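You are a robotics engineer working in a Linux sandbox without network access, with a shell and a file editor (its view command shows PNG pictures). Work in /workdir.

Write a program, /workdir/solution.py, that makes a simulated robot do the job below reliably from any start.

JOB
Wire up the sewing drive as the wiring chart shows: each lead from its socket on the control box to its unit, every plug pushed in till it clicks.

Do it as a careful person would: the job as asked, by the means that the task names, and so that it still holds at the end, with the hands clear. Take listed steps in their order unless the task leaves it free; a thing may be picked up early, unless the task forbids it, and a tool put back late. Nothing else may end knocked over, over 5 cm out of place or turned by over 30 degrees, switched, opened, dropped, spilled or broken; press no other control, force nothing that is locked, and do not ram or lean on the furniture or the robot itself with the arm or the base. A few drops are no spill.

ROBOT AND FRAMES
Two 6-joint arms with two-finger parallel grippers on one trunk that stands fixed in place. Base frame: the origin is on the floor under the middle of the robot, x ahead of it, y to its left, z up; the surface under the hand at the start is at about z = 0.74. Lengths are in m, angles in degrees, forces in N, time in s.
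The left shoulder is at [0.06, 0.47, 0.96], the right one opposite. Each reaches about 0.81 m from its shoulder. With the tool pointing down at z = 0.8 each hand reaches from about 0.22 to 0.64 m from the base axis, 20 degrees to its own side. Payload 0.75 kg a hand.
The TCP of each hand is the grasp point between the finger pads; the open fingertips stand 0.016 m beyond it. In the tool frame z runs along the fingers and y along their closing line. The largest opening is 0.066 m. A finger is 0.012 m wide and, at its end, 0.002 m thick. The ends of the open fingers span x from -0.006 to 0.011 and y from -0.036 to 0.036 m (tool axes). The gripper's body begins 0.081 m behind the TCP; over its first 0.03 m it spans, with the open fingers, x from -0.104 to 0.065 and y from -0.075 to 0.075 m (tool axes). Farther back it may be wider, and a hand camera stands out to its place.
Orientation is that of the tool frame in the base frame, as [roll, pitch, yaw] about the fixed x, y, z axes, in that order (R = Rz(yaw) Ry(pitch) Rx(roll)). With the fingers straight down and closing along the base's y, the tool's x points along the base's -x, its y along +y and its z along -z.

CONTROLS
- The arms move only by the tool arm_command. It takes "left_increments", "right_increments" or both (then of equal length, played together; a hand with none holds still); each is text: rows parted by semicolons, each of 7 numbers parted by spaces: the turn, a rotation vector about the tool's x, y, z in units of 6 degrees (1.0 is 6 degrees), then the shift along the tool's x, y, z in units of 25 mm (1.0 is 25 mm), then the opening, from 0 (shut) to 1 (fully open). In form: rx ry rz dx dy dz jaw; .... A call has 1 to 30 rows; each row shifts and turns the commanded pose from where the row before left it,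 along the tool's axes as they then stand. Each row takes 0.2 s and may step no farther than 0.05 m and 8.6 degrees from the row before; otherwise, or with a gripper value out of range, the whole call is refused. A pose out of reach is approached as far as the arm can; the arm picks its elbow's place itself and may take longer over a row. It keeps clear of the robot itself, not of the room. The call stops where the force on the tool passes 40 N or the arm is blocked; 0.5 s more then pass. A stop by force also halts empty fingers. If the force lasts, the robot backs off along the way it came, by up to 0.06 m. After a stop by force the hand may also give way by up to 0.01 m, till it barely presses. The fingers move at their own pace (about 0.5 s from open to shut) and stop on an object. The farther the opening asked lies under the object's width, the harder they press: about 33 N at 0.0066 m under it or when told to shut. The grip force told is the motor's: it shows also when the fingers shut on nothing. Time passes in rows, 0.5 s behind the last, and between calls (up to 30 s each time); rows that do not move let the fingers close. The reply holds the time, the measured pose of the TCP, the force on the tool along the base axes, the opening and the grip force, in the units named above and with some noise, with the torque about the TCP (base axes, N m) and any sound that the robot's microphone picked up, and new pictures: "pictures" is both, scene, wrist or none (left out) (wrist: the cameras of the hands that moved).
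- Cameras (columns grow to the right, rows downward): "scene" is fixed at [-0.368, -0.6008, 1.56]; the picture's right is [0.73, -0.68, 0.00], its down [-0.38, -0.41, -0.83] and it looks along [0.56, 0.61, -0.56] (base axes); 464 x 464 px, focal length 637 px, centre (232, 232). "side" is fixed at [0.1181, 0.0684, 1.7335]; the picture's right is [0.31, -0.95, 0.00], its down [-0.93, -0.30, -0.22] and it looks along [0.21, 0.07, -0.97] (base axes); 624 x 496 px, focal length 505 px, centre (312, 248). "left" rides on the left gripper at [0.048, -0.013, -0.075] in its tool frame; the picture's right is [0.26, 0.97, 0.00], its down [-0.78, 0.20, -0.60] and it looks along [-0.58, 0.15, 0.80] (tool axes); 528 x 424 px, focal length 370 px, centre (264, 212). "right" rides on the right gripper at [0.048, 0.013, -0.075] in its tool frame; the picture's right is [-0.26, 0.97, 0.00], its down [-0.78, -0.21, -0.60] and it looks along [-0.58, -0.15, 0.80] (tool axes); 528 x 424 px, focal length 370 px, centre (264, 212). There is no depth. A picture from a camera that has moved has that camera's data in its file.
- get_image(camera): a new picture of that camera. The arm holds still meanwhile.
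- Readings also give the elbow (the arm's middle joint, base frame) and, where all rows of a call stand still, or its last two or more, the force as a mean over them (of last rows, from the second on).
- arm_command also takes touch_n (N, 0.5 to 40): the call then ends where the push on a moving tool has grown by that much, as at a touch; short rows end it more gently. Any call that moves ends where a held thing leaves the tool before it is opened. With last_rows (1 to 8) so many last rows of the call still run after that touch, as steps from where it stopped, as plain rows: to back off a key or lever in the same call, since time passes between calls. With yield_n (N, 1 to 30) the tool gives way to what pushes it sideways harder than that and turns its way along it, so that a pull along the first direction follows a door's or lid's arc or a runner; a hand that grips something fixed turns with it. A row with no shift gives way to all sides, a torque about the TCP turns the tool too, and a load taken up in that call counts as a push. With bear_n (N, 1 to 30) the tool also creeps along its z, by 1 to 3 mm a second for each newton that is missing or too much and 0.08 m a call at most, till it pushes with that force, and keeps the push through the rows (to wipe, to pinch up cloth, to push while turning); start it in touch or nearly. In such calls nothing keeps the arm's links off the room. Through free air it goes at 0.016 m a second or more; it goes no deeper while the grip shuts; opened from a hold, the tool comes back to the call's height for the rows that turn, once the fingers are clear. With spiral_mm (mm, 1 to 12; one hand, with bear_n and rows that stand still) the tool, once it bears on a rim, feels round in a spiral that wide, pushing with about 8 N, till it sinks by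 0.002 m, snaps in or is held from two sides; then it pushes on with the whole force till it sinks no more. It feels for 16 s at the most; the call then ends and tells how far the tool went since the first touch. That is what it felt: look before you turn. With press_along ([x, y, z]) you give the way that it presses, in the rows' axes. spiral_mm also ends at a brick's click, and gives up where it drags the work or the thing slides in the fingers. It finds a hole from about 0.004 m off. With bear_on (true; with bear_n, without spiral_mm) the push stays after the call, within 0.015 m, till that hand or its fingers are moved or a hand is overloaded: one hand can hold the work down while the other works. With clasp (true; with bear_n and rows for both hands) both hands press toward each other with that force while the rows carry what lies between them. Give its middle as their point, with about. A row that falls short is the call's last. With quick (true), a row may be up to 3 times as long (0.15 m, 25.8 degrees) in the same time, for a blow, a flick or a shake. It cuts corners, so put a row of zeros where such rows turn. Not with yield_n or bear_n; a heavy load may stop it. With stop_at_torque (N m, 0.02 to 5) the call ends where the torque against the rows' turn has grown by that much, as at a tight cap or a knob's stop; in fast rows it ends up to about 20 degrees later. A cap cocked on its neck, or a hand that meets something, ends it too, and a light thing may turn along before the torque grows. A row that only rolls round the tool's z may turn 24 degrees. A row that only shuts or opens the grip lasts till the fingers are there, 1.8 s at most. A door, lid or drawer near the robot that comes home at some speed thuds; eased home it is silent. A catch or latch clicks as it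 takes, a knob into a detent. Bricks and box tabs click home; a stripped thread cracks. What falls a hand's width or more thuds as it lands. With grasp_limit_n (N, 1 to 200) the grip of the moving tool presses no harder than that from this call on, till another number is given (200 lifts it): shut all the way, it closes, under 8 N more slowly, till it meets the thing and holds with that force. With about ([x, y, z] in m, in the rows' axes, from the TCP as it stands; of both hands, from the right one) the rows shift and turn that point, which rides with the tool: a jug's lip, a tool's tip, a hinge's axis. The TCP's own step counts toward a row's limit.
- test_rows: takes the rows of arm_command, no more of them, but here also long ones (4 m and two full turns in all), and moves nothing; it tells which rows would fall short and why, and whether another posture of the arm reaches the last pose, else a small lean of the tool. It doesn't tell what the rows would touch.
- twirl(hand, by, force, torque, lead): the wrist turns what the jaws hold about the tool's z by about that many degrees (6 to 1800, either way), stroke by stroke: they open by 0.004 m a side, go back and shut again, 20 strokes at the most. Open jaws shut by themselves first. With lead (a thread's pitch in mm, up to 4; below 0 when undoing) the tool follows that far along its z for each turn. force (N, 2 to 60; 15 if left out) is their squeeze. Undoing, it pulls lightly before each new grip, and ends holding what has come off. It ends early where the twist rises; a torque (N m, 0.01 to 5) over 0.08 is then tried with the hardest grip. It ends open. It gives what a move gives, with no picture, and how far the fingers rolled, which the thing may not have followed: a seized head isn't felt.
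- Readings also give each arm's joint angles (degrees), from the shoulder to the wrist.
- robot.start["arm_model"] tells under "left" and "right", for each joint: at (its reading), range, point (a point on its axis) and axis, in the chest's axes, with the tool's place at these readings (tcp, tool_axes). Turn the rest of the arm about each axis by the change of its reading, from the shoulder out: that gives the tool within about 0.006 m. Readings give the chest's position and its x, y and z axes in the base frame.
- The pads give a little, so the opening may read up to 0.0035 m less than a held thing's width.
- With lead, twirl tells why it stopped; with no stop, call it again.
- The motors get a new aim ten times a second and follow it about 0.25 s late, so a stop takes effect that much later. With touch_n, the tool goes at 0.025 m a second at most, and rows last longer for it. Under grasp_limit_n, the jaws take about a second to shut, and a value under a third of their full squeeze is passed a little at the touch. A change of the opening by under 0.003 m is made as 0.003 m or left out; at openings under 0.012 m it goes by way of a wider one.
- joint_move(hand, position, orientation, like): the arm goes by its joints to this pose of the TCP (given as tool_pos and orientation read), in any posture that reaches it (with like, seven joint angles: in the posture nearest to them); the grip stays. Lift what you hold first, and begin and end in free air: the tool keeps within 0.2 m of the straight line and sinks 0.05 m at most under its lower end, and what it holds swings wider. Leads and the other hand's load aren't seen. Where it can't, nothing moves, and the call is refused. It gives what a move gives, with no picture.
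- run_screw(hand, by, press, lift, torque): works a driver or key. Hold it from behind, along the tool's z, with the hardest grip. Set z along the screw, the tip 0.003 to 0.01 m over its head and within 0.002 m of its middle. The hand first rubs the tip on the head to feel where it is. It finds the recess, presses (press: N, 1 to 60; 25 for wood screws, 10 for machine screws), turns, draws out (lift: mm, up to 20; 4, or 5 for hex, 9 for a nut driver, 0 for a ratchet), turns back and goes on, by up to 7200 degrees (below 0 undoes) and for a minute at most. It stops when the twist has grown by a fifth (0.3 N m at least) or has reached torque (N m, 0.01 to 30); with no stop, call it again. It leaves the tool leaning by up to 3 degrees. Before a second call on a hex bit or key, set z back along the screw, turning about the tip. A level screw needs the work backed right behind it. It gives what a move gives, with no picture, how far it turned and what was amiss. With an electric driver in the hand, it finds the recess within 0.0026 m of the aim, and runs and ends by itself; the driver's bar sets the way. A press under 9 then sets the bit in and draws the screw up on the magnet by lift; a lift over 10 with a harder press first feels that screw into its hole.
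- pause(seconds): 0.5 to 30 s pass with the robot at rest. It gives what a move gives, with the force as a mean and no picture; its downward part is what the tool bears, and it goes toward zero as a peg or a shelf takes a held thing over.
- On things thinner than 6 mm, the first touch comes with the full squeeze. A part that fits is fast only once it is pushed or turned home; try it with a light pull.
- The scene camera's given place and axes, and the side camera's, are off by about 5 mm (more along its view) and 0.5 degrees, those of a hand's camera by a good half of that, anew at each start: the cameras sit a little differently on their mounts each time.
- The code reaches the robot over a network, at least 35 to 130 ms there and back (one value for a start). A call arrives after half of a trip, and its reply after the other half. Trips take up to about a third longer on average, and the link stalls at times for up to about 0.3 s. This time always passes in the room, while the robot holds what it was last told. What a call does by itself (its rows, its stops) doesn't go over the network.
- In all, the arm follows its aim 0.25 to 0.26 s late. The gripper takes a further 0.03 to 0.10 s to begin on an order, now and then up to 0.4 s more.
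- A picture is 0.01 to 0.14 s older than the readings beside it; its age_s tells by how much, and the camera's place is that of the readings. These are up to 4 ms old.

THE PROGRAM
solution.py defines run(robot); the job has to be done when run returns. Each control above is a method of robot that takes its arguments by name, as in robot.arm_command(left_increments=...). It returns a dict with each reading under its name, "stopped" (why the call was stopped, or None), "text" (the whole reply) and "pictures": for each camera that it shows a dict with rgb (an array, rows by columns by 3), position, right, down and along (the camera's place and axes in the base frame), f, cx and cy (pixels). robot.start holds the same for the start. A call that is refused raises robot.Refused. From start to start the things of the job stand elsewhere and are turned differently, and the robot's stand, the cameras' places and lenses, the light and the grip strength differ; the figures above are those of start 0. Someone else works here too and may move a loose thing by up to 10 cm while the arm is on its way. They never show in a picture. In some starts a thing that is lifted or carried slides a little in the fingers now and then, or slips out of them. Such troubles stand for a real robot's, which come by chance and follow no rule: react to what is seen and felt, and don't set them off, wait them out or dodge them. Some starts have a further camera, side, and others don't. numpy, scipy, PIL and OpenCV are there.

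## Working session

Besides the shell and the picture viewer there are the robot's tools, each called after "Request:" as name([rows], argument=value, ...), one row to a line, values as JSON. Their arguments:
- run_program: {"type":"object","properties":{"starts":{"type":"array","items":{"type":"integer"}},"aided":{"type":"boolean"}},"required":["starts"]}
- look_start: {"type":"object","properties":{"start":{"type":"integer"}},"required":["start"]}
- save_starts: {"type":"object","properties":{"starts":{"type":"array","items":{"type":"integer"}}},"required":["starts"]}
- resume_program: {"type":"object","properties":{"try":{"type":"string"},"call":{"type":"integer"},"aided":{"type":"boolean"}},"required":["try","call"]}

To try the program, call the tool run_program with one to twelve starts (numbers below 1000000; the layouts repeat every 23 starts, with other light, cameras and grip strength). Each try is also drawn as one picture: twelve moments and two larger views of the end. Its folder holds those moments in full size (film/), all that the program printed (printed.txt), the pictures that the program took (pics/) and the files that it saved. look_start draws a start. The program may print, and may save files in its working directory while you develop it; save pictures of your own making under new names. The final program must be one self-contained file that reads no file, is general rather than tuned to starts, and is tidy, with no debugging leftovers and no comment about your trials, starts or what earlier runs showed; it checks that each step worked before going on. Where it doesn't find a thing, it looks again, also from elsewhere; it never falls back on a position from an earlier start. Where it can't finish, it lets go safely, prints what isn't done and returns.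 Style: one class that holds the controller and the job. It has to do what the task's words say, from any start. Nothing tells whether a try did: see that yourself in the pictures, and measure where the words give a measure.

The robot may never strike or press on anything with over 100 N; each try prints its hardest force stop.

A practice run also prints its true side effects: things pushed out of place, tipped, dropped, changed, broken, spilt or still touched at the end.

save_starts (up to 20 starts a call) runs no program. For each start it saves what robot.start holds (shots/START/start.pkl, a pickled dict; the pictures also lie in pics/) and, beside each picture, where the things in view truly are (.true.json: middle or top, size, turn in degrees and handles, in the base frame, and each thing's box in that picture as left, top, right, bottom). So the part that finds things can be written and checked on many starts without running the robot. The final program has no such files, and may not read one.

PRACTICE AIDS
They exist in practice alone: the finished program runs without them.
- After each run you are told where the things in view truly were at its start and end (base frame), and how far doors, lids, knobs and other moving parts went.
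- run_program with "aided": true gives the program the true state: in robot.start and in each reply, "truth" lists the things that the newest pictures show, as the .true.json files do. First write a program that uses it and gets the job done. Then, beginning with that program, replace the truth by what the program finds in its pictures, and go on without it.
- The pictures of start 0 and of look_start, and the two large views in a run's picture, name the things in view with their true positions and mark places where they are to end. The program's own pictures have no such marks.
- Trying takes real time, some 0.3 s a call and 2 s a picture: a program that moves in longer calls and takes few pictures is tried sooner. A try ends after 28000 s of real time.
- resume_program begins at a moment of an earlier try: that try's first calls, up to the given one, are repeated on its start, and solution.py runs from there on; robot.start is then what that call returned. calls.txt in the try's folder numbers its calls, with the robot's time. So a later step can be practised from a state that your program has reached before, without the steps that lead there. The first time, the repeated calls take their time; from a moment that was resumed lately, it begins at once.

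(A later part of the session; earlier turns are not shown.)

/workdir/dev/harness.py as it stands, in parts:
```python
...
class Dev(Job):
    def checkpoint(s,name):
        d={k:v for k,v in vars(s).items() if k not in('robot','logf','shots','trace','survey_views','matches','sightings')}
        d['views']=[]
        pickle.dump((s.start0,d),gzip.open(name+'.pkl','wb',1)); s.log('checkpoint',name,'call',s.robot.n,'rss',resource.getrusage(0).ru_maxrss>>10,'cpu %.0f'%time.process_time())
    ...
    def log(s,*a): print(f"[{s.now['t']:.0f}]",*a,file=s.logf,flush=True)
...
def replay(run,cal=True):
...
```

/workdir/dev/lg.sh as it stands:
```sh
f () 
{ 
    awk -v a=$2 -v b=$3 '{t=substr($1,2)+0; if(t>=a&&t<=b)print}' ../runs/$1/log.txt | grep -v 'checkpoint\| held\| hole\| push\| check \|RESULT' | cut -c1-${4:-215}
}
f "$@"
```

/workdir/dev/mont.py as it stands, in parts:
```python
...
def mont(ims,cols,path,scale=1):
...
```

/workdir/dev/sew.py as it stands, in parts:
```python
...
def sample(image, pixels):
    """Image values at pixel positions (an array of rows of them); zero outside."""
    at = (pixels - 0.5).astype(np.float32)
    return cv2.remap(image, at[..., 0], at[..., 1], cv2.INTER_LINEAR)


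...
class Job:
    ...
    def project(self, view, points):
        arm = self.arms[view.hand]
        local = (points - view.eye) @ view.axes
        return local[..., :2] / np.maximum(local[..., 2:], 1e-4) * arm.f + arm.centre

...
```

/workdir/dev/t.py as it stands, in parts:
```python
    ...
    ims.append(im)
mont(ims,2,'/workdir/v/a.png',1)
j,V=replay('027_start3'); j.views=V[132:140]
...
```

```bash
cd /workdir/dev; python3 sumry.py 028
```

```text
028_start2 [1676] | [108]y>__: l laid | [157]p>__: r laid | [208]r>MO: l +8/22 | [273]r>B: r +9/21 | [341]p>__: r laid | [394]g>A: r laid | [448]g>FO: r +9/21 | [510]g>A: r laid | [573]g>A: lGRIPFAIL(pic88) SETBACK | [615]g>A: l +14/21 | [689]y>C: l laid | [744]y>TR: l +11/18 | [810]y>C: l laid | [869]y>C: l laid | [930]y>C: l laid | [988]y>C: r +13/23 | [1062]p>LA: r laid | [1119]p>LA: r +9/23 | [1184]p>D: SETBACK | [1211]p>D: r !snag[ 0.434 -0.037  0.797] !stopped in row 2 (right hand): the force on t !snag[ 0.43  -0.048  0.799] laid SETBACK | [1260]p>D: SETBACK | [1286]p>D: SETBACK | [1312]p>D: SETBACK | [1338]p>D: SETBACK | [1363]p>D: r !stopped in row 2 (right hand): the held thing !snag[ 0.336 -0.105  0.824] laid | [1415]p>D: rCORD !snag[ 0.433 -0.091  0.791] !stopped in row 2 (right hand): the force on t !snag[ 0.432 -0.096  0.813] laid SETBACK SCANT0 SCANT1 | [1545]p>D: rCORD !snag[ 0.338 -0.146  0.806] laid | [1600]p>D: r +13/26 
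   checks 9.5 9.4 9.2 9.1 8.9 ?X* 8.8 10. 8.9 9.4 9.2 8.7 9. 9.2 9.5 9.4
028_start3 [2263] | [255]y>__: l laid | [301]r>MO: l +8/19 | [367]r>B: l +10/22 | [432]y>C: l laid | [489]y>C: r +8/17 | [556]y>TR: lCORD | [606]y>TR: l +8/25 | [679]p>__: r laid | [736]p>__: r laid | [785]g>A: l +6/18 | [853]g>FO: r +9/16 | [918]p>LA: rCORD !snag[ 0.376 -0.142  0.788] !stopped in row 2 (right hand): the force on t !snag[ 0.374 -0.164  0.808] laid SETBACK | [970]p>LA: rCORD !snag[ 0.384 -0.123  0.782] SETBACK | [1018]p>LA: rCORD | [1064]p>D: rCORD | [1114]p>D: r +10/19 | [1184]p>LA: r laid | [1230]p>LA: r laid | [1278]p>LA: r laid | [1323]p>LA: r laid | [1369]p>LA: r laid | [1413]p>LA: r laid | [1459]p>LA: r laid | [1504]p>LA: r laid | [1550]p>LA: r laid | [1594]p>LA: r laid | [1641]p>LA: r laid | [1689]p>LA: r laid | [1734]p>LA: r laid | [1781]p>LA: r laid | [1826]p>LA: r laid | [1870]p>LA: r laid | [1914]p>LA: r laid | [1962]p>LA: r laid | [2005]p>LA: r laid | [2052]p>LA: r laid | [2097]p>LA: r laid | [2141]p>LA: r laid | [2188]p>LA: r laid | [2233]p>LA: r laid 
   checks 
028_start5 [1088] | [110]r>__: l laid | [161]y>C: l laid | [213]y>C: r +8/28 | [281]y>TR: l +11/19 | [347]r>MO: l +8/15 SCANT5 | [436]r>B: r laid | [495]p>__: lCORD | [545]p>__: l laid | [593]r>B: l +11/21 | [664]g>A: r laid | [717]g>A: lGRIPFAIL(pic108) SETBACK | [758]g>FO: r +9/22 | [823]g>A: l +8/21 | [889]p>LA: r laid | [941]p>LA: r +13/19 | [1014]p>D: r +7/20 
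   checks 8.7 9.4 9.7 10.1 10.3 9.5 9.9 8.7
028_start6 [998] | [108]y>__: l laid | [155]r>MO: l +11/19 | [220]r>B: r +7/23 | [282]y>C: l laid | [335]y>C: r +9/24 | [402]y>TR: l NOLINE laid SETBACK | [460]y>TR: l +8/19 | [524]p>__: r laid | [574]p>__: r laid | [620]g>A: r laid | [673]g>FO: r laid | [728]g>FO: r +9/19 | [792]g>A: l +8/20 | [861]p>LA: r +8/22 | [927]p>D: r +9/22 
   checks ?X* 10.2 10.3 11. 9. 10.3 11. 10.5 10.8
028_start7 [2699] | [110]p>LA: r +9/27 | [180]g>__: r !stopped in row 2 (right hand): the held thing !snag[ 0.424 -0.089  0.803] SETBACK | [222]g>__: r laid | [275]p>D: r +9/20 | [345]r>__: l laid | [400]y>C: l laid | [451]y>TR: l +8/17 | [515]y>C: r +10/20 | [584]r>B: l +8/20 | [652]r>MO: l +8/20 | [713]g>A: l +11/21 SCANT0 SCANT0 SCANT0 SCANT0 SCANT0 SCANT0 SCANT0 SCANT0 SCANT0 SCANT0 SCANT0 SCANT0 SCANT0 SCANT0 SCANT0 SCANT0 SCANT0 SCANT0 SCANT0 SCANT0 SCANT0 SCANT0 SCANT0 SCANT0 SCANT0 SCANT0 SCANT0 SCANT0 SCANT0 
   checks 8.6 8.7 8.8 9.6 8.1 ?X* 9. 8.4 8.3 8.2 8.8 9.5 8.1 ?X* 8.9 9.1 8.3 9. 8.6 9.1 8.2 ?X* 8.8 8.3 8.8 8.3 8.6 9.5 8. ?X* 8.7 8.4 8.6 8.8 8.7 9.5 8. ?X* 8.8 8.4 8.5 8.7 8.5 9.3 7.9 ?X* 8.9 8.5 8.5 8.4 9.3 9.4 8. ?X* 8.7 8.5 8.1 8.7 8.8 9.6 8.2 ?X* 8.9 8.3 8.5 8.7 8.7 9.3 8.3 ?X* 8.8 8.4 8.5 8.6 8.7 9.4 7.9 ?X* 8.4 8.5 8.6 8.3 8.9 9.4 8.1 ?X* 8.8 8.5 8. 9.1 8.8 9.4 8. ?X* 8.5 8.3 8.7 8.5 8.7 9.5 8. ?X* 8.7 8.6 8.5 8.1 8.9 9.5 8. ?X* 9.1 8.2 8.4 8.6 8.7 9.4 7.8 ?X* 8.8 8.5 8.7 8.9 8.7 9.4 8.1 ?X* 8.8 8.5 8.6 8.9 8.8 9.4 8.1 ?X* 8.9 8.6 8.7 8.8 8.8 9.4 8.2 ?X* 8.8 9. 8.4 8.6 8.7 9.4 8.2 ?X* 8.8 8.2 8.7 9. 8.5 9.2 8. ?X* 8.9 8.7 8.6 8.4 8.7 9.6 8.2 ?X* 9. 8.7 8.5 8.6 8.8 9.2 7.9 ?X* 8.9 8.4 8.4 9.1 8.8 9.5 7.9 ?X* 8.7 8.7 8.5 8.8 8.7 9.6 8. ?X* 9. 8.5 8.6 8.5 8.6 9.2 7.9 ?X* 8.9 8.5 8.6 8.9 8.7 9.4 8.3 ?X* 8.8 8.3 8.7 8.7 8.5 9.2 8. ?X*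 8.9 8.6 8.5 8.7 8.4 9.6 7.9 ?X* 8.9 8.4 8.5 8.7 8.7 9.2 7.8 ?X* 9. 8.5
028_start8 [1057] | [110]g>__: l laid | [157]p>LA: r +9/28 | [231]p>D: l NOLINE laid SETBACK SCANT7 | [306]p>D: l +12/21 | [375]y>__: l laid | [421]r>MO: l +11/20 | [488]y>__: l laid | [539]r>B: l +8/18 | [604]g>A: l laid | [659]g>A: l +8/17 | [725]g>FO: r laid | [782]g>FO: r +7/26 | [847]y>C: l NOLINE laid SETBACK | [915]y>C: l +11/21 | [983]y>TR: l +11/20 
   checks ?X* ?X* 11.7 11.6 9.5 11.2 10.5 8.9 10.5 10.9
```

```bash
cd /workdir/dev; bash lg.sh 028_start3 0 260 200 | head -8; bash lg.sh 028_start3 670 1280 200; bash lg.sh 028_start7 175 222 200;  bash lg.sh 028_start7 705 860 200
```

```text
[218] drive True [0.4434 0.0032 0.6746] 60 pics 63
[218] left [-0.55  0.02 -0.12  2.04  2.29 -0.17  0.19 -0.25  0.17] [ 0.1148 -0.643   5.7229] [0.57 1.24 1.21 0.35 0.32 0.73]
[218] right [ 1.06 -0.18  0.01 -0.16 -0.46  3.27 -0.09 -0.23 -0.01] [-1.3141  0.8118  3.9625] [0.56 1.32 0.83 0.39 0.35 0.46]
[255] scan False pic 67 [('y', 314, 206, -35), ('r', 376, 12, 4), ('g', 375, -174, 8), ('r', 369, 112, 4), ('p', 368, -138, -5), ('p', 377, -38, -5), ('g', 361, -75, 6), ('y', 372, 288, -35)]
[255] WORK yellow [0.314 0.207 0.747] -> __ [ 0.444 -0.018  0.782]
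[679] scan False pic 123 [('g', 375, -174, 7), ('p', 376, -38, -5), ('p', 368, -138, -5), ('g', 361, -75, 7)]
[679] WORK purple [ 0.376 -0.038  0.747] -> __ [ 0.444 -0.06   0.782]
[698]  grip True right body cost 2.12 yaw -8 lean 10 roll 16 along 4 w 21 depth 2.9 draw [ 0. -0.] pic 125 w 0.0135 moved [-0.5 -1.4  0.6] z 8.0 tilt 0.4 miss [1.5 0.4 0.2]
[709]  laid at [0.264 0.005 0.749] -0
[736] scan False pic 131 [('p', 272, 9, 16), ('g', 375, -174, 7), ('g', 361, -74, 6), ('p', 361, -129, -9)]
[736] WORK purple [ 0.362 -0.129  0.747] -> __ [ 0.446 -0.247  0.782]
[751]  grip True right body cost 0.06 yaw -10 lean 20 roll -0 along -2 w 28 depth 5.5 draw [ 0. -0.] pic 132 w 0.0135 moved [-0.3 -1.6  0.5] z 7.8 tilt -0.1 miss [ 0.8 -0.6  0.5]
[761]  laid at [ 0.354 -0.216  0.749] -1
[785] scan False pic 138 [('g', 354, -78, 19), ('p', 276, 8, 32), ('g', 376, -174, 17), ('p', 354, -215, -7)]
[785] WORK green [ 0.355 -0.079  0.747] -> A [0.443 0.066 0.782]
[805]  grip True left direct cost 1.61 yaw 24 lean 18 roll -12 along 0 w 21 depth 3.1 draw [0. 0.] pic 139 w 0.0135 moved [0.9 1.8 0. ] z 7.5 tilt -0.8 miss [ 1.  -1.7  3.5]
[853] scan False pic 146 [('p', 276, 8, 32), ('p', 348, -172, -46), ('g', 380, -174, -26)]
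[853] WORK green [ 0.38  -0.175  0.747] -> FOOT LIFT [ 0.445 -0.157  0.782]
[869]  grip True right direct cost 0.28 yaw -27 lean 21 roll 0 along 0 w 28 depth 5.4 draw [ 36. -18.] pic 148 w 0.0135 moved [ 0.4 -1.2  0.6] z 7.9 tilt 0.3 miss [ 1.9 -0.9  1. ]
[918] scan False pic 155 [('p', 275, 8, 32), ('p', 415, -167, -30)]
[918] WORK purple [ 0.416 -0.167  0.748] -> LAMP [ 0.446 -0.247  0.782]
[938]  grip True right CORD cost 2.58 yaw -27 lean 20 roll 0 along -33 w 28 depth 7.0 draw [-31.  74.] pic 157 w 0.0033 moved [ 2.9 -4.8  1. ] z 36.3 tilt 3.1 miss [ 0.7 -0.8 -0. ]
[940]  ! SNAG right ['snag'] [ 0.376 -0.142  0.788]
[943]   ! right ['stopped in row 2 (right hand): the force on the tool passed its limit at 43 N (the readings are from after the stop); the commanded pose is now the measured one']
[943]  ! SNAG right ['snag'] [ 0.374 -0.164  0.808]
[946]  laid at [ 0.407 -0.175  0.761] -26
[970] scan False pic 162 [('p', 277, 9, 38), ('p', 399, -171, -45)]
[970] WORK purple [ 0.4   -0.171  0.747] -> LAMP [ 0.446 -0.247  0.782]
[988]  grip True right CORD cost 3.16 yaw -39 lean 20 roll -8 along -33 w 28 depth 7.0 draw [-11.  79.] pic 164 w 0.0024 moved [ 2.2 -5.5 -1.1] z 25.0 tilt -10.5 miss [ 3.5 -1.9  1.6]
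[993]  ! SNAG right ['snag'] [ 0.384 -0.123  0.782]
[1018] scan False pic 169 [('p', 280, 8, 48), ('p', 397, -130, 6)]
[1018] WORK purple [ 0.397 -0.13   0.747] -> LAMP [ 0.446 -0.247  0.782]
[1036]  grip True right CORD cost 3.59 yaw 27 lean 0 roll 0 along -79 w 28 depth 2.0 draw [-32. -74.] pic 171 w 0.0027 moved [ 0.4 -2.4  0.3] z 7.8 tilt -0.6 miss [ 0.3 -1.6  1.2]
[1064] scan False pic 176 [('p', 279, 7, 50), ('p', 366, -211, -14)]
[1064] WORK purple [0.279 0.008 0.747] -> D [ 0.444 -0.06   0.782]
[1083]  grip True right CORD cost 3.54 yaw 53 lean 10 roll 8 along -33 w 21 depth 3.3 draw [   8. -110.] pic 178 w 0.0027 moved [ 0.6 -1.6  0.1] z 7.3 tilt -0.5 miss [-0.6  1.6  0.1]
[1114] scan False pic 183 [('p', 366, -214, 11), ('p', 283, -99, 45)]
[1114] WORK purple [ 0.284 -0.099  0.747] -> D [ 0.444 -0.06   0.782]
[1130]  grip True right direct cost 0.88 yaw 47 lean 18 roll -4 along 0 w 21 depth 4.9 draw [-14. -14.] pic 185 w 0.0135 moved [ 0.1 -1.8  0.1] z 7.6 tilt -0.2 miss [1.2 1.  1.4]
[1184] scan False pic 192 [('p', 369, -206, -29)]
[1184] WORK purple [ 0.37  -0.206  0.747] -> LAMP [ 0.446 -0.247  0.782]
[1198]  grip True right body cost 0.23 yaw -30 lean 20 roll 0 along -2 w 21 depth 5.5 draw [ 0. -0.] pic 193 w 0.0135 moved [-0.2 -1.7  0.7] z 8.0 tilt 0.2 miss [-0.1 -0.   0.6]
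[1206]  laid at [ 0.339 -0.237  0.748] -20
[1230] scan False pic 199 [('p', 340, -237, -48)]
[1230] WORK purple [ 0.341 -0.237  0.747] -> LAMP [ 0.446 -0.247  0.782]
[1246]  grip True right body cost 0.14 yaw -50 lean 0 roll -8 along -2 w 28 depth 4.7 draw [ 0. -0.] pic 200 w 0.0135 moved [0.  0.  0.5] z 7.9 tilt 0.8 miss [1.2 0.8 1.8]
[1254]  laid at [ 0.354 -0.237  0.748] -40
[1278] scan False pic 206 [('p', 355, -234, -43)]
[1278] WORK purple [ 0.356 -0.235  0.747] -> LAMP [ 0.446 -0.247  0.782]
[180] scan False pic 33 [('r', 506, 212, -1), ('r', 503, 112, 0), ('p', 422, 56, 53), ('y', 499, 72, 20), ('g', 381, -172, -13), ('y', 461, 166, 18), ('g', 427, -90, -15)]
[180] WORK green [ 0.427 -0.091  0.747] -> __ [0.55  0.066 0.782]
[195]  grip True right body cost 0.01 yaw -15 lean 10 roll 0 along -2 w 28 depth 6.0 draw [ 0. -0.] pic 34 w 0.0135 moved [ 0.6 -0.7  0.6] z 7.8 tilt -1.3 miss [ 1.4  0.7 -0. ]
[198]  ! SNAG right ['snag'] [ 0.424 -0.089  0.803]
[222] scan False pic 39 [('r', 503, 112, 0), ('p', 422, 56, 52), ('r', 505, 213, -1), ('g', 416, -87, -20), ('y', 460, 166, 17), ('g', 381, -172, -13), ('y', 500, 71, 20)]
[222] WORK green [ 0.417 -0.087  0.747] -> __ [0.55  0.066 0.782]
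[713] scan False pic 104 [('g', 343, -71, 0), ('g', 379, -170, 0)]
[713] WORK green [ 0.344 -0.072  0.747] -> A [0.55  0.066 0.782]
[730]  grip True left direct cost 0.45 yaw 2 lean 21 roll -4 along -3 w 28 depth 4.4 draw [0. 0.] pic 105 w 0.0135 moved [1.6 1.  0.4] z 7.9 tilt -0.1 miss [-0.  -1.6  2.3]
[811] scan True pic 120 []
```

```bash
cd /workdir/dev; cat > top.py <<'E'
# top.py cols run:t ... : top views of the scans that end at or after these times
from harness import *; from mont import *
ims=[]; cache={}
for a in sys.argv[2:]:
    run,ts=a.split(':'); name=run.replace('s','_start'); j,V=replay(name)
    S=[(float(l.split()[0][1:-1]),int(l.split()[4])) for l in open(f'../runs/{name}/log.txt') if l.split()[1]=='scan']
    C=[float(l.split()[0][1:-1]) for l in open(f'../runs/{name}/log.txt') if l.split()[1]=='checkpoint']
    for t in eval('['+ts+']'):
        k=min(range(len(S)),key=lambda k:abs(S[k][0]-t)); W=[v for v in V[:S[k][1]] if v.t>=C[k]]
        X,Y=np.meshgrid(j.row[0]+.03-np.arange(0,340)*.001,j.row[1]+.35-np.arange(700)*.001,indexing='ij'); P=np.dstack([X,Y,np.full(X.shape,.75)])
        im=np.zeros(X.shape+(3,),np.uint8); best=np.zeros(X.shape)
        for v in W:
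            px=j.project(v,P); w=(sample(v.free,px)>0)/(1+np.linalg.norm(P[...,:2]-v.eye[:2],axis=-1)); m=w>best; best[m]=w[m]
            im[m]=np.clip(sample(v.rgb,px)/j.arms[v.hand].white*190,0,255)[m]
        cv2.putText(im,f'{run} t{S[k][0]:.0f}',(5,332),0,.7,(255,255,0),2); ims.append(im)
mont(ims,int(sys.argv[1]),'/workdir/v/a.png',min(1,1560/700/int(sys.argv[1])))
E
python3 top.py 3 028s3:679,736,785,853,918,1184 028s7:110,180,830 028s2:157,208,341,394,448,510,615,1062,1184
```

```text
(no output)
```

View /workdir/v/a.png

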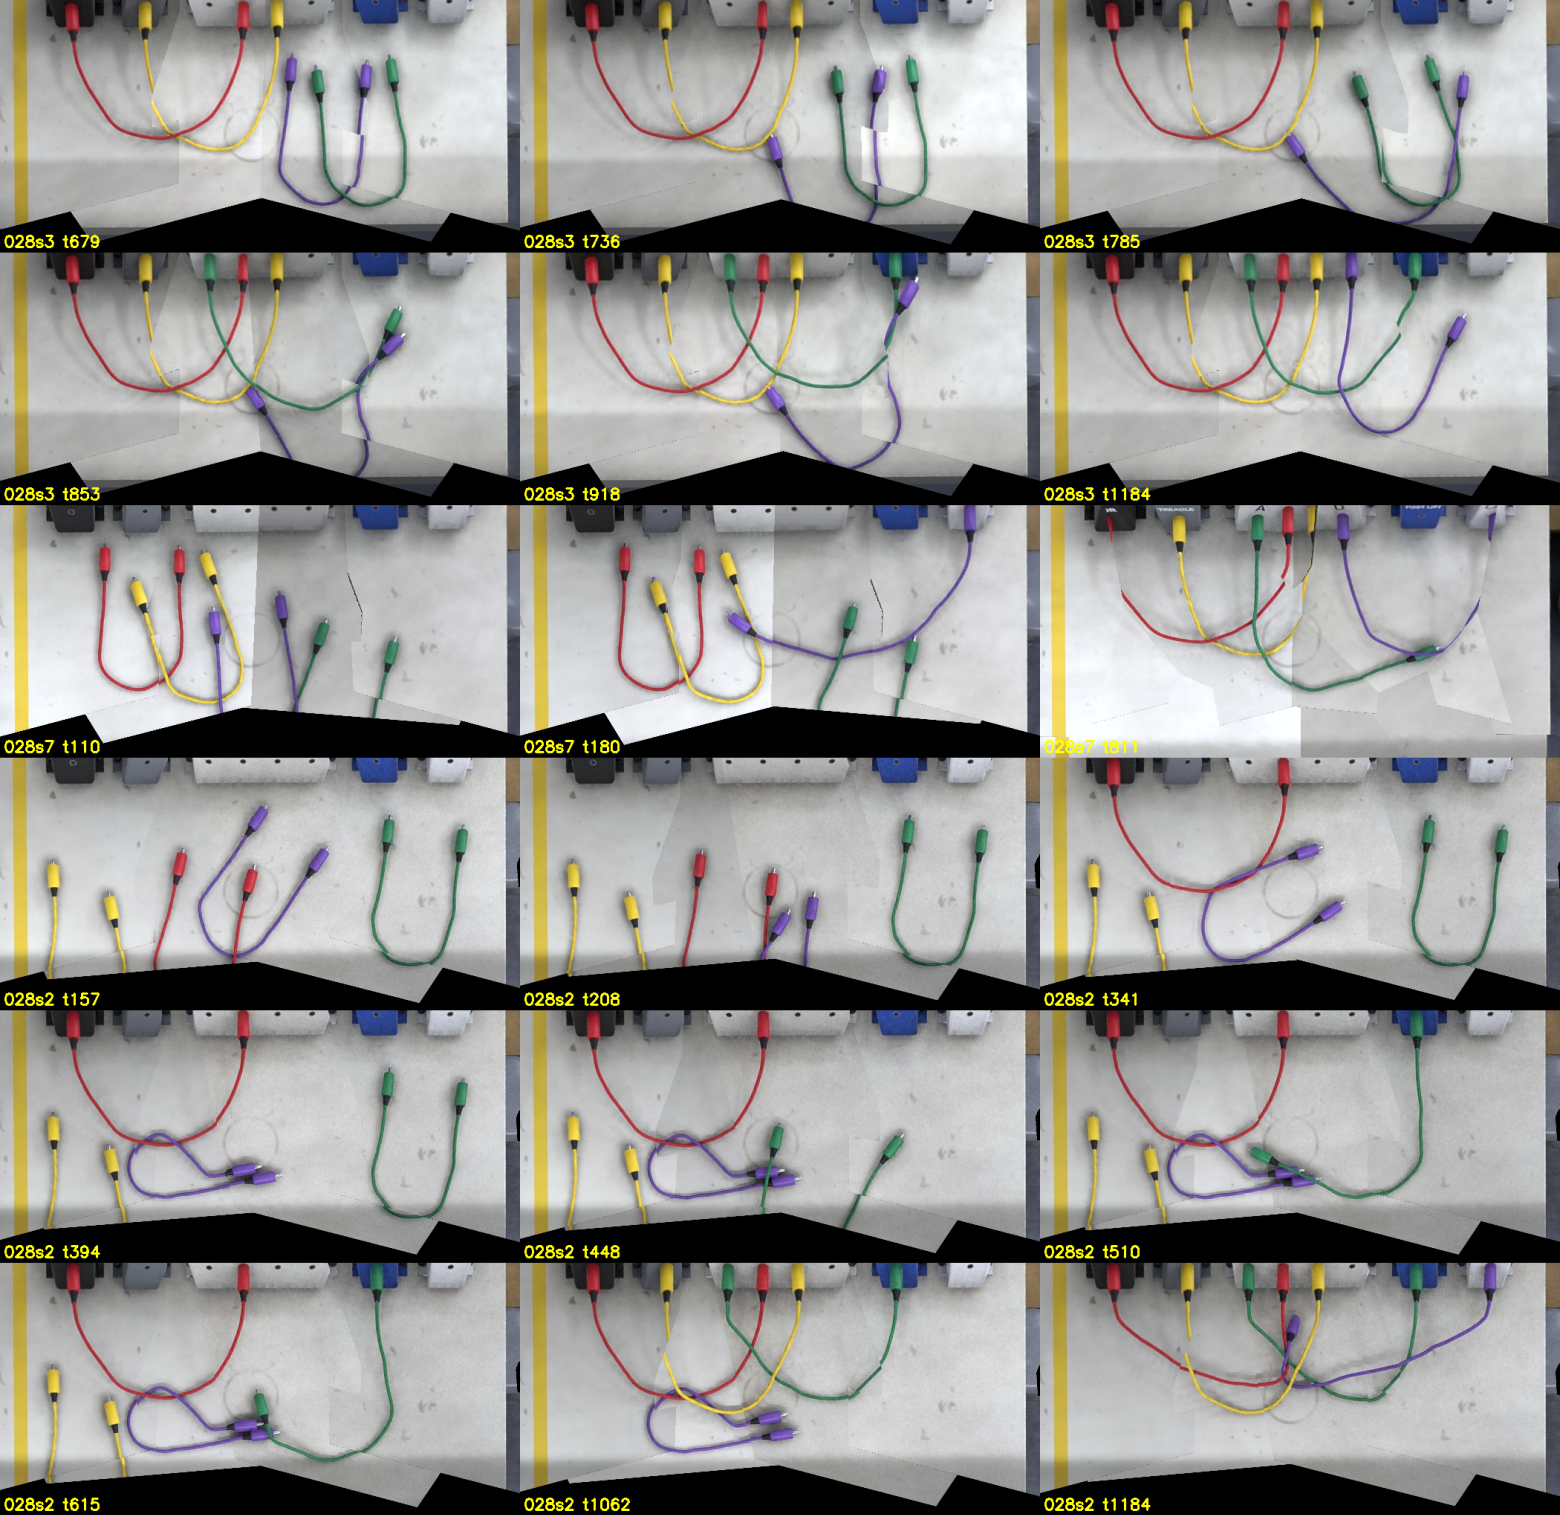

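```bash
cd /workdir/dev && wc -l sew.py && sed -n 1,420p sew.py
```

```text
1443 sew.py
"""Wire up the sewing drive: four leads, each from its socket on the control box to its unit."""
from itertools import combinations, permutations, product
from types import SimpleNamespace

import cv2
import numpy as np
from scipy.ndimage import maximum_filter
from scipy.optimize import least_squares
from scipy.spatial import cKDTree
from scipy.spatial.transform import Rotation

# Lengths are in m; constants and tool attitudes are in degrees, joint angles in radians.
SIDE = {"left": 1.0, "right": -1.0}
TABLE = 0.74
UP = np.array([0.0, 0.0, 1.0])

# The arm, from the waist to the wrist's roll: its safe range, the dead band that friction leaves
# round each joint's aim, and the sag of that band's middle.
JOINT_RANGE = np.radians([[-120, -60, 28, -120, 16, -168], [120, 67, 150, 120, 115, 168]])
PLAY = np.radians([0.55, 1.45, 0.9, 0.4, 0.4, 0.6])
SAG = np.radians([0.0, 0.5, 0.0, 0.0, 0.15, 0.0])
# The joints' stiffness (N m per rad), and how far the waist may lag before the arm counts as blocked.
STIFFNESS = np.array([70.0, 250.0, 210.0, 40.0, 120.0, 15.0])
WAIST_LAG = np.radians(7.2)
# Likely size of an arm's errors: joint offsets (rad), then its camera's turn (rad) and shift.
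ERROR_SIZE = np.r_[np.radians([1, 1, 1, 3, 1.5, 2.5, 0.25, 0.25, 0.25]), 0.003, 0.003, 0.003]
JAW_SPAN, RELEASE_WIDTH, GRIP_WIDTH = 0.066, 0.024, 0.0135
TIP_Z = 0.016
# A finger's rear, front, inner and outer face: where each is at the tip, and how it slopes behind it.
FINGER = np.array([[0.0096, 0.202], [-0.0002, -0.351], [0.0, 0.096], [0.002, 0.436]])

# The gripper behind the fingers, as boxes in the tool's frame: rail, hand camera, front housing, wrist.
GRIPPER = (((-0.03, 0.018), (-0.075, 0.075), (-0.10, -0.072)), ((0.035, 0.065), (-0.03, 0.03), (-0.095, -0.07)),
           ((-0.12, -0.06), (-0.03, 0.03), (-0.14, -0.095)), ((-0.04, 0.03), (-0.03, 0.03), (-0.23, -0.13)))

# The robot's own deck, as a box in the base frame.
DECK = ([-0.3, -0.7, 0.0], [0.175, 0.7, 0.85])

# The wiring chart, and each lead's hue (degrees) and saturation.
WIRING = {"green": ("A", "FOOT LIFT"), "red": ("B", "MOTOR"), "yellow": ("C", "TREADLE"), "purple": ("D", "LAMP")}
HUES = {"green": (148, 0.45), "red": (-3, 0.68), "yellow": (50, 0.67), "purple": (262, 0.46)}

# The drive: each socket's place along the row (to the left of the box's middle), and how bright
# its housing is beside its metal ring.
SOCKET_Z = TABLE + 0.042
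SOCKETS = {"A": (0.063, 1.3), "B": (0.021, 1.3), "C": (-0.021, 1.3), "D": (-0.063, 1.3),
           "MOTOR": (0.25, 0.0), "TREADLE": (0.16, 0.5), "FOOT LIFT": (-0.16, 0.2), "LAMP": (-0.25, 1.3)}
# What stands on the table, as boxes in the row's frame (into the faces, to the left, top): the control
# box, the chart, the neighbouring workplace, and each unit's housing, knob and feet.
FIXTURES = [(0.0, 0.10, -0.088, 0.088, 0.85), (0.085, 0.5, -0.5, 0.5, 0.87), (0.12, 0.5, -0.5, 0.9, 1.02), (-0.5, 0.5, 0.36, 0.9, 0.80)] + [
    (near, 0.06, along - half, along + half, top) for along in (-0.25, -0.16, 0.16, 0.25)
    for near, half, top in ((0.0, 0.025, 0.812), (0.01, 0.02, 0.875), (0.01, 0.04, 0.75))]

# A plug: the radius of its coloured body and of its black relief along its axis, from its middle.
BODY = ((-0.0132, 0.0062), (-0.0114, 0.0074), (0.0163, 0.00726), (0.017, 0.006))
RELIEF = ((-0.0251, 0.003), (-0.0132, 0.0049))
PIN_TIP, PIN_LENGTH, PLUG_RADIUS = 0.026, 0.009, 0.0075
PLUG_Z = TABLE + PLUG_RADIUS
CORD_Z, CORD_REACH = TABLE + 0.0025, 0.29
# A wired lead's cord makes an arch: how far in front of the faces it begins, and how deep it is.
ARCH_FOOT, ARCH_DEPTH = 0.042, 0.115
HOVER = 0.055

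# The top view of the table: 1 mm cells, x down the rows and y along the columns.
MAP_CORNER, MAP_SHAPE = np.array([0.15, -0.55, PLUG_Z]), (450, 1100)


def unit(vectors):
    return vectors / np.linalg.norm(vectors, axis=-1, keepdims=True)


def turn(vector):
    return Rotation.from_rotvec(vector).as_matrix()


def turn_of(matrix):
    return Rotation.from_matrix(matrix).as_rotvec()


def attitude(yaw=0.0, lean=0.0, roll=0.0):
    """Tool axes with the fingers down, leant forward, rolled to the left and turned to a heading."""
    angles = np.stack(np.broadcast_arrays(180.0 - np.asarray(lean), roll, yaw), axis=-1)
    return Rotation.from_euler("yxz", angles, degrees=True).as_matrix()


def heading_vector(yaw):
    return np.stack(np.broadcast_arrays(np.cos(np.radians(yaw)), np.sin(np.radians(yaw)), 0.0), axis=-1)


def heading_of(vector):
    return np.degrees(np.arctan2(vector[..., 1], vector[..., 0]))


def options(*ranges):
    """All combinations of the values, as one array for each range."""
    return np.array(list(product(*ranges)), float).T


def turned(axes, points):
    """Each point turned by its axes."""
    return (axes @ points[..., None])[..., 0]


def box_gap(points, low, high):
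    return np.linalg.norm(points - np.clip(points, low, high), axis=-1)


def cheapest(choices):
    return min(choices, key=lambda choice: choice.cost)


def socket_pattern(housing, pitch, blur):
    """What a socket looks like from the front: a dark hole in a metal ring in its housing."""
    half = int(0.0061 / pitch)
    fine = (np.arange(5 * (2 * half + 1)) - 5 * half - 2) * pitch / 5
    radius = np.hypot(*np.meshgrid(fine, fine))
    levels = np.select([radius < 0.0031, radius < 0.0039], [0.0, 1.0], housing).astype(np.float32)
    levels = cv2.GaussianBlur(levels, (0, 0), min(blur, 0.0005) * 5 / pitch)
    return cv2.resize(levels, (2 * half + 1,) * 2, interpolation=cv2.INTER_AREA)


def peak_of(score):
    """Column and row of a map's highest value, to a fraction of a cell."""
    row, column = np.array(np.unravel_index(score[1:-1, 1:-1].argmax(), np.array(score.shape) - 2)) + 1
    triples = score[row, column - 1:column + 2], score[row - 1:row + 2, column]
    return np.array([column, row]) + [np.clip((a - c) / min(2 * (a - 2 * b + c), -1e-9), -1, 1) for a, b, c in triples]


def finger_faces(width, back):
    """Where a finger's rear, front, inner and outer faces are so far behind its tip."""
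    rear, front, inner, outer = (tip + slope * back for tip, slope in FINGER)
    return rear, front, inner + width / 2, outer + width / 2


def finger_corners(width, back):
    """Both fingers' corners (inner rear, inner front, outer front, outer rear) so far behind the tips."""
    rear, front, inner, outer = finger_faces(width, back)
    finger = np.c_[[rear, front, front, rear], [inner, inner, outer, outer], np.full(4, TIP_Z - back)]
    return np.array([finger, finger * [1, -1, 1]])


def gripper_points(width):
    """Points all over the gripper, in the tool's frame."""
    corners = np.array([finger_corners(width, back) for back in np.arange(0.0, 0.073, 0.008)])
    fingers = np.linspace(corners[:, :, ::2], corners[:, :, 1::2], 4).reshape(-1, 3)
    return np.vstack([fingers] + [options(np.linspace(*x, 3), np.linspace(*y, 5), z).T for x, y, z in GRIPPER])


def intrusion(points, tcp, axes, width):
    """For each pose, how much of these points lies in or between the fingers; about 3 for a cord under their tips."""
    x, y, z = np.moveaxis((points - tcp[:, None]) @ axes, -1, 0)
    rear, front, _, outer = finger_faces(width[:, None], TIP_Z - z)
    inside = np.minimum.reduce([rear - x, x - front, outer - np.abs(y), 3 * (TIP_Z - z)])
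    return np.maximum(inside + 0.001, 0).sum(axis=1) / 0.08


def plug_points(plug, shape):
    """Rings of points on a part of a plug."""
    side = unit(np.cross(plug.axis, UP))
    angles = np.linspace(0, 2 * np.pi, 32, endpoint=False)[:, None]
    ring = np.cos(angles) * side + np.sin(angles) * np.cross(side, plug.axis)
    return np.vstack([plug.centre + along * plug.axis + radius * ring for along, radius in shape])


def cord_end(plug):
    return plug.centre + RELIEF[0][0] * plug.axis


def holding(axis, yaw, roll):
    """Tool axes that give a direction in the tool's frame this heading, level, with the hand rolled about it."""
    up = unit(axis[2] * axis - UP)
    angles = np.stack(np.broadcast_arrays(roll, yaw), axis=-1)
    return Rotation.from_euler("xz", angles, degrees=True).as_matrix() @ np.array([axis, np.cross(up, axis), up])


def map_pixels(points):
    return (points - MAP_CORNER)[..., 1::-1] * 1000 + 0.5


def fill_hull(mask, pixels, value):
    cv2.fillConvexPoly(mask, cv2.convexHull(np.clip(pixels, -1e4, 1e4).astype(np.int32)), value)


def sample(image, pixels):
    """Image values at pixel positions (an array of rows of them); zero outside."""
    at = (pixels - 0.5).astype(np.float32)
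    return cv2.remap(image, at[..., 0], at[..., 1], cv2.INTER_LINEAR)


def find_edges(inside, pixels, normals, reach):
    """Where the map `inside` falls off most steeply along each outward normal, and by how much."""
    steps = np.arange(-reach - 1, reach + 1.1, 0.5)
    profile = sample(inside, pixels[:, None] + steps[:, None] * normals[:, None])
    drop = profile[:, :-4] - profile[:, 4:]
    best = np.clip(drop.argmax(axis=1), 1, drop.shape[1] - 2)
    before, peak, after = (drop[np.arange(len(best)), best + k] for k in (-1, 0, 1))
    fraction = np.clip((before - after) / np.minimum(2 * (before - 2 * peak + after), -1e-6), -1, 1)
    return pixels + (steps[best + 2] + 0.5 * fraction)[:, None] * normals, peak


class Job:
    def __init__(self, robot):
        self.robot = robot
        self.now = robot.start
        self.arms = {}
        for hand in SIDE:
            self.set_up_arm(hand)
        self.survey_views = []
        self.matches = []
        self.sightings = []
        self.sockets = {name: SimpleNamespace(name=name, along=along, housing=housing, wired=False, setbacks=0)
                        for name, (along, housing) in SOCKETS.items()}
        self.row = np.zeros(3)
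        self.plugs = []
        self.views = []
        self.lead_in_work = None
        self.clearings = dict.fromkeys(WIRING, 0)
        self.dice = np.random.default_rng(0)
        self.clicks = 0

    # ---- Kinematics ----

    def set_up_arm(self, hand):
        model = self.now["arm_model"][hand]
        points = np.array(model["point"])
        upper = points[3] - points[1]
        self.arms[hand] = arm = SimpleNamespace(
            shoulder=points[1] + self.now["chest position"],
            upper=np.linalg.norm(upper),
            crook=np.arctan2(np.hypot(*upper[:2]), upper[2]) - np.radians(model["at"][1]),
            fore=np.linalg.norm(points[5] - points[3]),
            hand=np.linalg.norm(model["tcp"] - points[5]),
            error=np.zeros(12), sag=SAG.copy(), play=PLAY.copy(), jaw=1.0, finger_edges=None, white=None, held=None)
        arm.aim = self.read_joints(hand)
        tcp, axes = self.forward(hand, arm.aim)
        picture = self.now["pictures"][hand]
        arm.eye = (picture["position"] - tcp) @ axes
        arm.eye_axes = axes.T @ self.picture_axes(picture)
        arm.f, arm.centre = picture["f"], np.array([picture["cx"], picture["cy"]])

    def forward(self, hand, joints):
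        """The TCP and the tool's axes at these joint angles (one set or many)."""
        arm = self.arms[hand]
        waist, shoulder, elbow = np.moveaxis(joints[..., :3], -1, 0)
        upper = Rotation.from_euler("ZY", np.stack([waist, shoulder + arm.crook], axis=-1))
        fore = Rotation.from_euler("ZY", np.stack([waist, shoulder + elbow], axis=-1))
        axes = (fore * Rotation.from_euler("ZYZ", joints[..., 3:])).as_matrix()
        return arm.shoulder + upper.apply(UP * arm.upper) + fore.apply(UP * arm.fore) + axes[..., 2] * arm.hand, axes

    def inverse(self, hand, tcp, axes):
        """Joint angles for these poses; a pose too far away gets a straight elbow."""
        arm = self.arms[hand]
        wrist = tcp - axes[..., 2] * arm.hand - arm.shoulder
        x, y, z = np.moveaxis(wrist, -1, 0)
        span = np.linalg.norm(wrist, axis=-1)
        bend = np.arccos(np.clip((span**2 - arm.upper**2 - arm.fore**2) / (2 * arm.upper * arm.fore), -1, 1))
        rise = np.arctan2(np.hypot(x, y), z) - np.arctan2(arm.fore * np.sin(bend), arm.upper + arm.fore * np.cos(bend))
        waist = np.arctan2(y, x)
        fore = Rotation.from_euler("ZY", np.stack([waist, rise + bend], axis=-1))
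        wrist_angles = (fore.inv() * Rotation.from_matrix(axes)).as_euler("ZYZ")
        return np.concatenate([np.stack([waist, rise - arm.crook, bend + arm.crook], axis=-1), wrist_angles], axis=-1)

    @staticmethod
    def joint_room(joints):
        """How far (degrees) the nearest joint is from the end of its safe range."""
        return np.degrees(np.minimum(joints - JOINT_RANGE[0], JOINT_RANGE[1] - joints).min(axis=-1))

    def read_joints(self, hand):
        axes = Rotation.from_euler("xyz", self.now[hand + "_orientation"], degrees=True).as_matrix()
        return self.inverse(hand, np.array(self.now[hand + "_tool_pos"]), axes)

    def joints(self, hand):
        """The true joint angles: the motors' readings plus the calibrated offsets."""
        return self.read_joints(hand) + self.arms[hand].error[:6]

    def pose(self, hand):
        return self.forward(hand, self.joints(hand))

    def place_of(self, hand, point):
        """Where a point that rides with the tool is."""
        tcp, axes = self.pose(hand)
        return tcp + axes @ point

    def jacobian(self, hand, point):
        """How a point that rides with the tool moves with each joint."""
        tcp, axes = self.forward(hand, self.joints(hand) + np.vstack([np.zeros(6), 1e-4 * np.eye(6)]))
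        places = tcp + axes @ point
        return (places[1:] - places[0]).T / 1e-4

    # ---- Motion ----

    def send(self, hand, aims):
        """Play a list of joint aims; false if the arm stopped or fell short."""
        arm = self.arms[hand]
        aims = np.vstack([self.joint_path(hand, start, goal, 0.045, 8.0) for start, goal in zip([arm.aim, *aims], aims)])
        for first in range(0, len(aims), 30):
            part = np.array([arm.aim, *aims[first:first + 30]])
            tcp, axes = self.forward(hand, part)
            back = axes[:-1].transpose(0, 2, 1)
            turns = np.degrees(turn_of(back @ axes[1:])) / 6.0
            shifts = turned(back, np.diff(tcp, axis=0)) / 0.025
            rows = "; ".join(" ".join(f"{v:.5f}" for v in (*a, *b, arm.jaw)) for a, b in zip(turns, shifts))
            self.now = self.robot.arm_command(**{hand + "_increments": rows})
            self.clicks += "snap" in self.now["text"] or "click" in self.now["text"]
            if self.now["stopped"] or "out of reach" in self.now["text"]:
                arm.aim, arm.sag = self.read_joints(hand), SAG.copy()
                return False
            arm.aim = part[-1]
        return True

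    def follow(self, hand, path):
        """Go along a path of true joint angles, aiming ahead by each joint's dead band."""
        arm = self.arms[hand]
        aim, passed, way, aims = arm.aim, self.joints(hand), np.zeros(6), []
        for joints in path:
            moving = np.abs(joints - passed) > np.radians([0.025, 0.025, 0.04, 0.15, 0.15, 0.2])
            way = np.where(moving, np.sign(joints - passed), way)
            passed = np.where(moving, joints, passed)
            aim = np.where(moving, joints - arm.error[:6] - arm.sag + way * arm.play / 2, aim)
            aims.append(aim)
        if not self.send(hand, aims):
            return False
        arm.sag = np.where(way != 0, self.read_joints(hand) - arm.aim + way * arm.play / 2, arm.sag)
        return True

    def strain(self, hand):
        """How far something has held the tool back since the arm last hung free."""
        return np.linalg.norm(self.jacobian(hand, np.zeros(3)) @ (self.arms[hand].sag - SAG))

    def hang_free(self, hand):
        """With nothing touching the tool, what is left of the joints' lag is a drift of the commanded pose."""
        arm = self.arms[hand]
        arm.aim, arm.sag = arm.aim + arm.sag - SAG, SAG.copy()

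    def relax(self, hand):
        """Stop pushing or pulling, and stay in place."""
        self.arms[hand].sag = SAG.copy()
        self.send(hand, self.joint_path(hand, self.arms[hand].aim, self.read_joints(hand) - SAG, 0.015))

    def lead(self, hand, path):
        """Go along a path; with a plug in the hand bit by bit, giving up if its cord catches."""
        for part in np.array_split(path, (len(path) + 1) // 2 if self.arms[hand].held else 1):
            if not self.follow(hand, part):
                return False
            if self.arms[hand].held and self.strain(hand) > 0.016:
                self.relax(hand)
                return False
        self.hang_free(hand)
        return True

    def measure_play(self, hand):
        """Rock all joints to and fro to learn their dead bands."""
        arm, lags = self.arms[hand], []
        middle = self.read_joints(hand)
        for way in (1, -1, 1, -1):
            if not self.send(hand, np.linspace(arm.aim, middle + way * np.radians(2.0), 4)[1:]):
                return
            lags.append(way * (arm.aim - self.read_joints(hand)))
        arm.play = np.clip(np.sum(lags, axis=0) / 2, 0.5 * PLAY, 1.7 * PLAY)
        arm.sag = lags[-1] - arm.play / 2

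    def straight_path(self, hand, start, tcp, axes, step):
        """Joint angles along the straight line from a posture to a pose."""
        here, facing = self.forward(hand, start)
        twist = turn_of(facing.T @ axes)
        count = int(max(np.linalg.norm(tcp - here) / step, np.linalg.norm(twist) / np.radians(6.0))) + 1
        share = np.arange(1, count + 1)[:, None] / count
        return self.inverse(hand, here + share * (tcp - here), facing @ turn(share * twist))

    def joint_path(self, hand, start, goal, step=0.03, degrees=6.0):
        """Joint angles evenly between two postures, close enough together to be rows."""
        tcp, axes = self.forward(hand, np.linspace(start, goal, 11))
        shift = np.linalg.norm(np.diff(tcp, axis=0), axis=1).max()
        twist = np.linalg.norm(turn_of(axes[:-1].transpose(0, 2, 1) @ axes[1:]), axis=1).max()
        return np.linspace(start, goal, int(10 * max(shift / step, twist / np.radians(degrees))) + 2)[1:]

    def move(self, hand, tcp, axes, step=0.012):
        """Go straight to a pose."""
        return self.follow(hand, self.straight_path(hand, self.joints(hand), tcp, axes, step))

    def shift(self, hand, *offsets):
        """Go straight by each of these offsets in turn."""
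        tcp, axes = self.pose(hand)
        path = [self.joints(hand)]
        for goal in tcp + np.cumsum(offsets, axis=0):
            path.extend(self.straight_path(hand, path[-1], goal, axes, 0.012))
        return self.lead(hand, path[1:])

    def steer(self, hand, point, goal):
        """One fine step that brings a point that rides with the tool onto its goal, by the three large joints."""
        change = np.linalg.solve(self.jacobian(hand, point)[:, :3], goal - self.place_of(hand, point))
        return self.follow(hand, [self.joints(hand) + np.r_[change, 0, 0, 0]])

    def set_jaw(self, hand, width):
        """Open or shut the fingers; gives the opening that they come to."""
        self.arms[hand].jaw = min(1.0, width / JAW_SPAN)
        self.send(hand, [self.arms[hand].aim])
        return self.now[hand + "_width"]

    def in_row(self, points):
        """Points in the row's frame: into the faces, to the left and up."""
        return (points - [*self.row[:2], 0]) @ turn(UP * np.radians(self.row[2]))

    def clearance(self, tcp, axes, points):
        """For each pose, the least gap between these points of the tool and the deck or the drive with its plugs."""
        places = tcp[:, None] + points @ axes.transpose(0, 2, 1)
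        local = self.in_row(places)
        gaps = [box_gap(places, *DECK)]
        gaps += [box_gap(local, [near, right, 0], [far, left, top]) for near, far, right, left, top in FIXTURES]
        gaps += [box_gap(local, [-0.037, socket.along, SOCKET_Z], [0, socket.along, SOCKET_Z]) - PLUG_RADIUS
                 for socket in self.sockets.values() if socket.wired]
        return np.min(gaps, axis=(0, 2))

    def travel(self, hand, goal):
        """Go to a posture through free air, by a detour upwards and backwards if the direct way is too tight."""
        start, held = self.joints(hand), self.arms[hand].held
        points = gripper_points(self.now[hand + "_width"])
        if held:
            points = np.vstack([points, plug_points(held, BODY + ((PIN_TIP, 0.003),))[::8]])
        tcp, axes = self.forward(hand, np.array([start, goal]))
```

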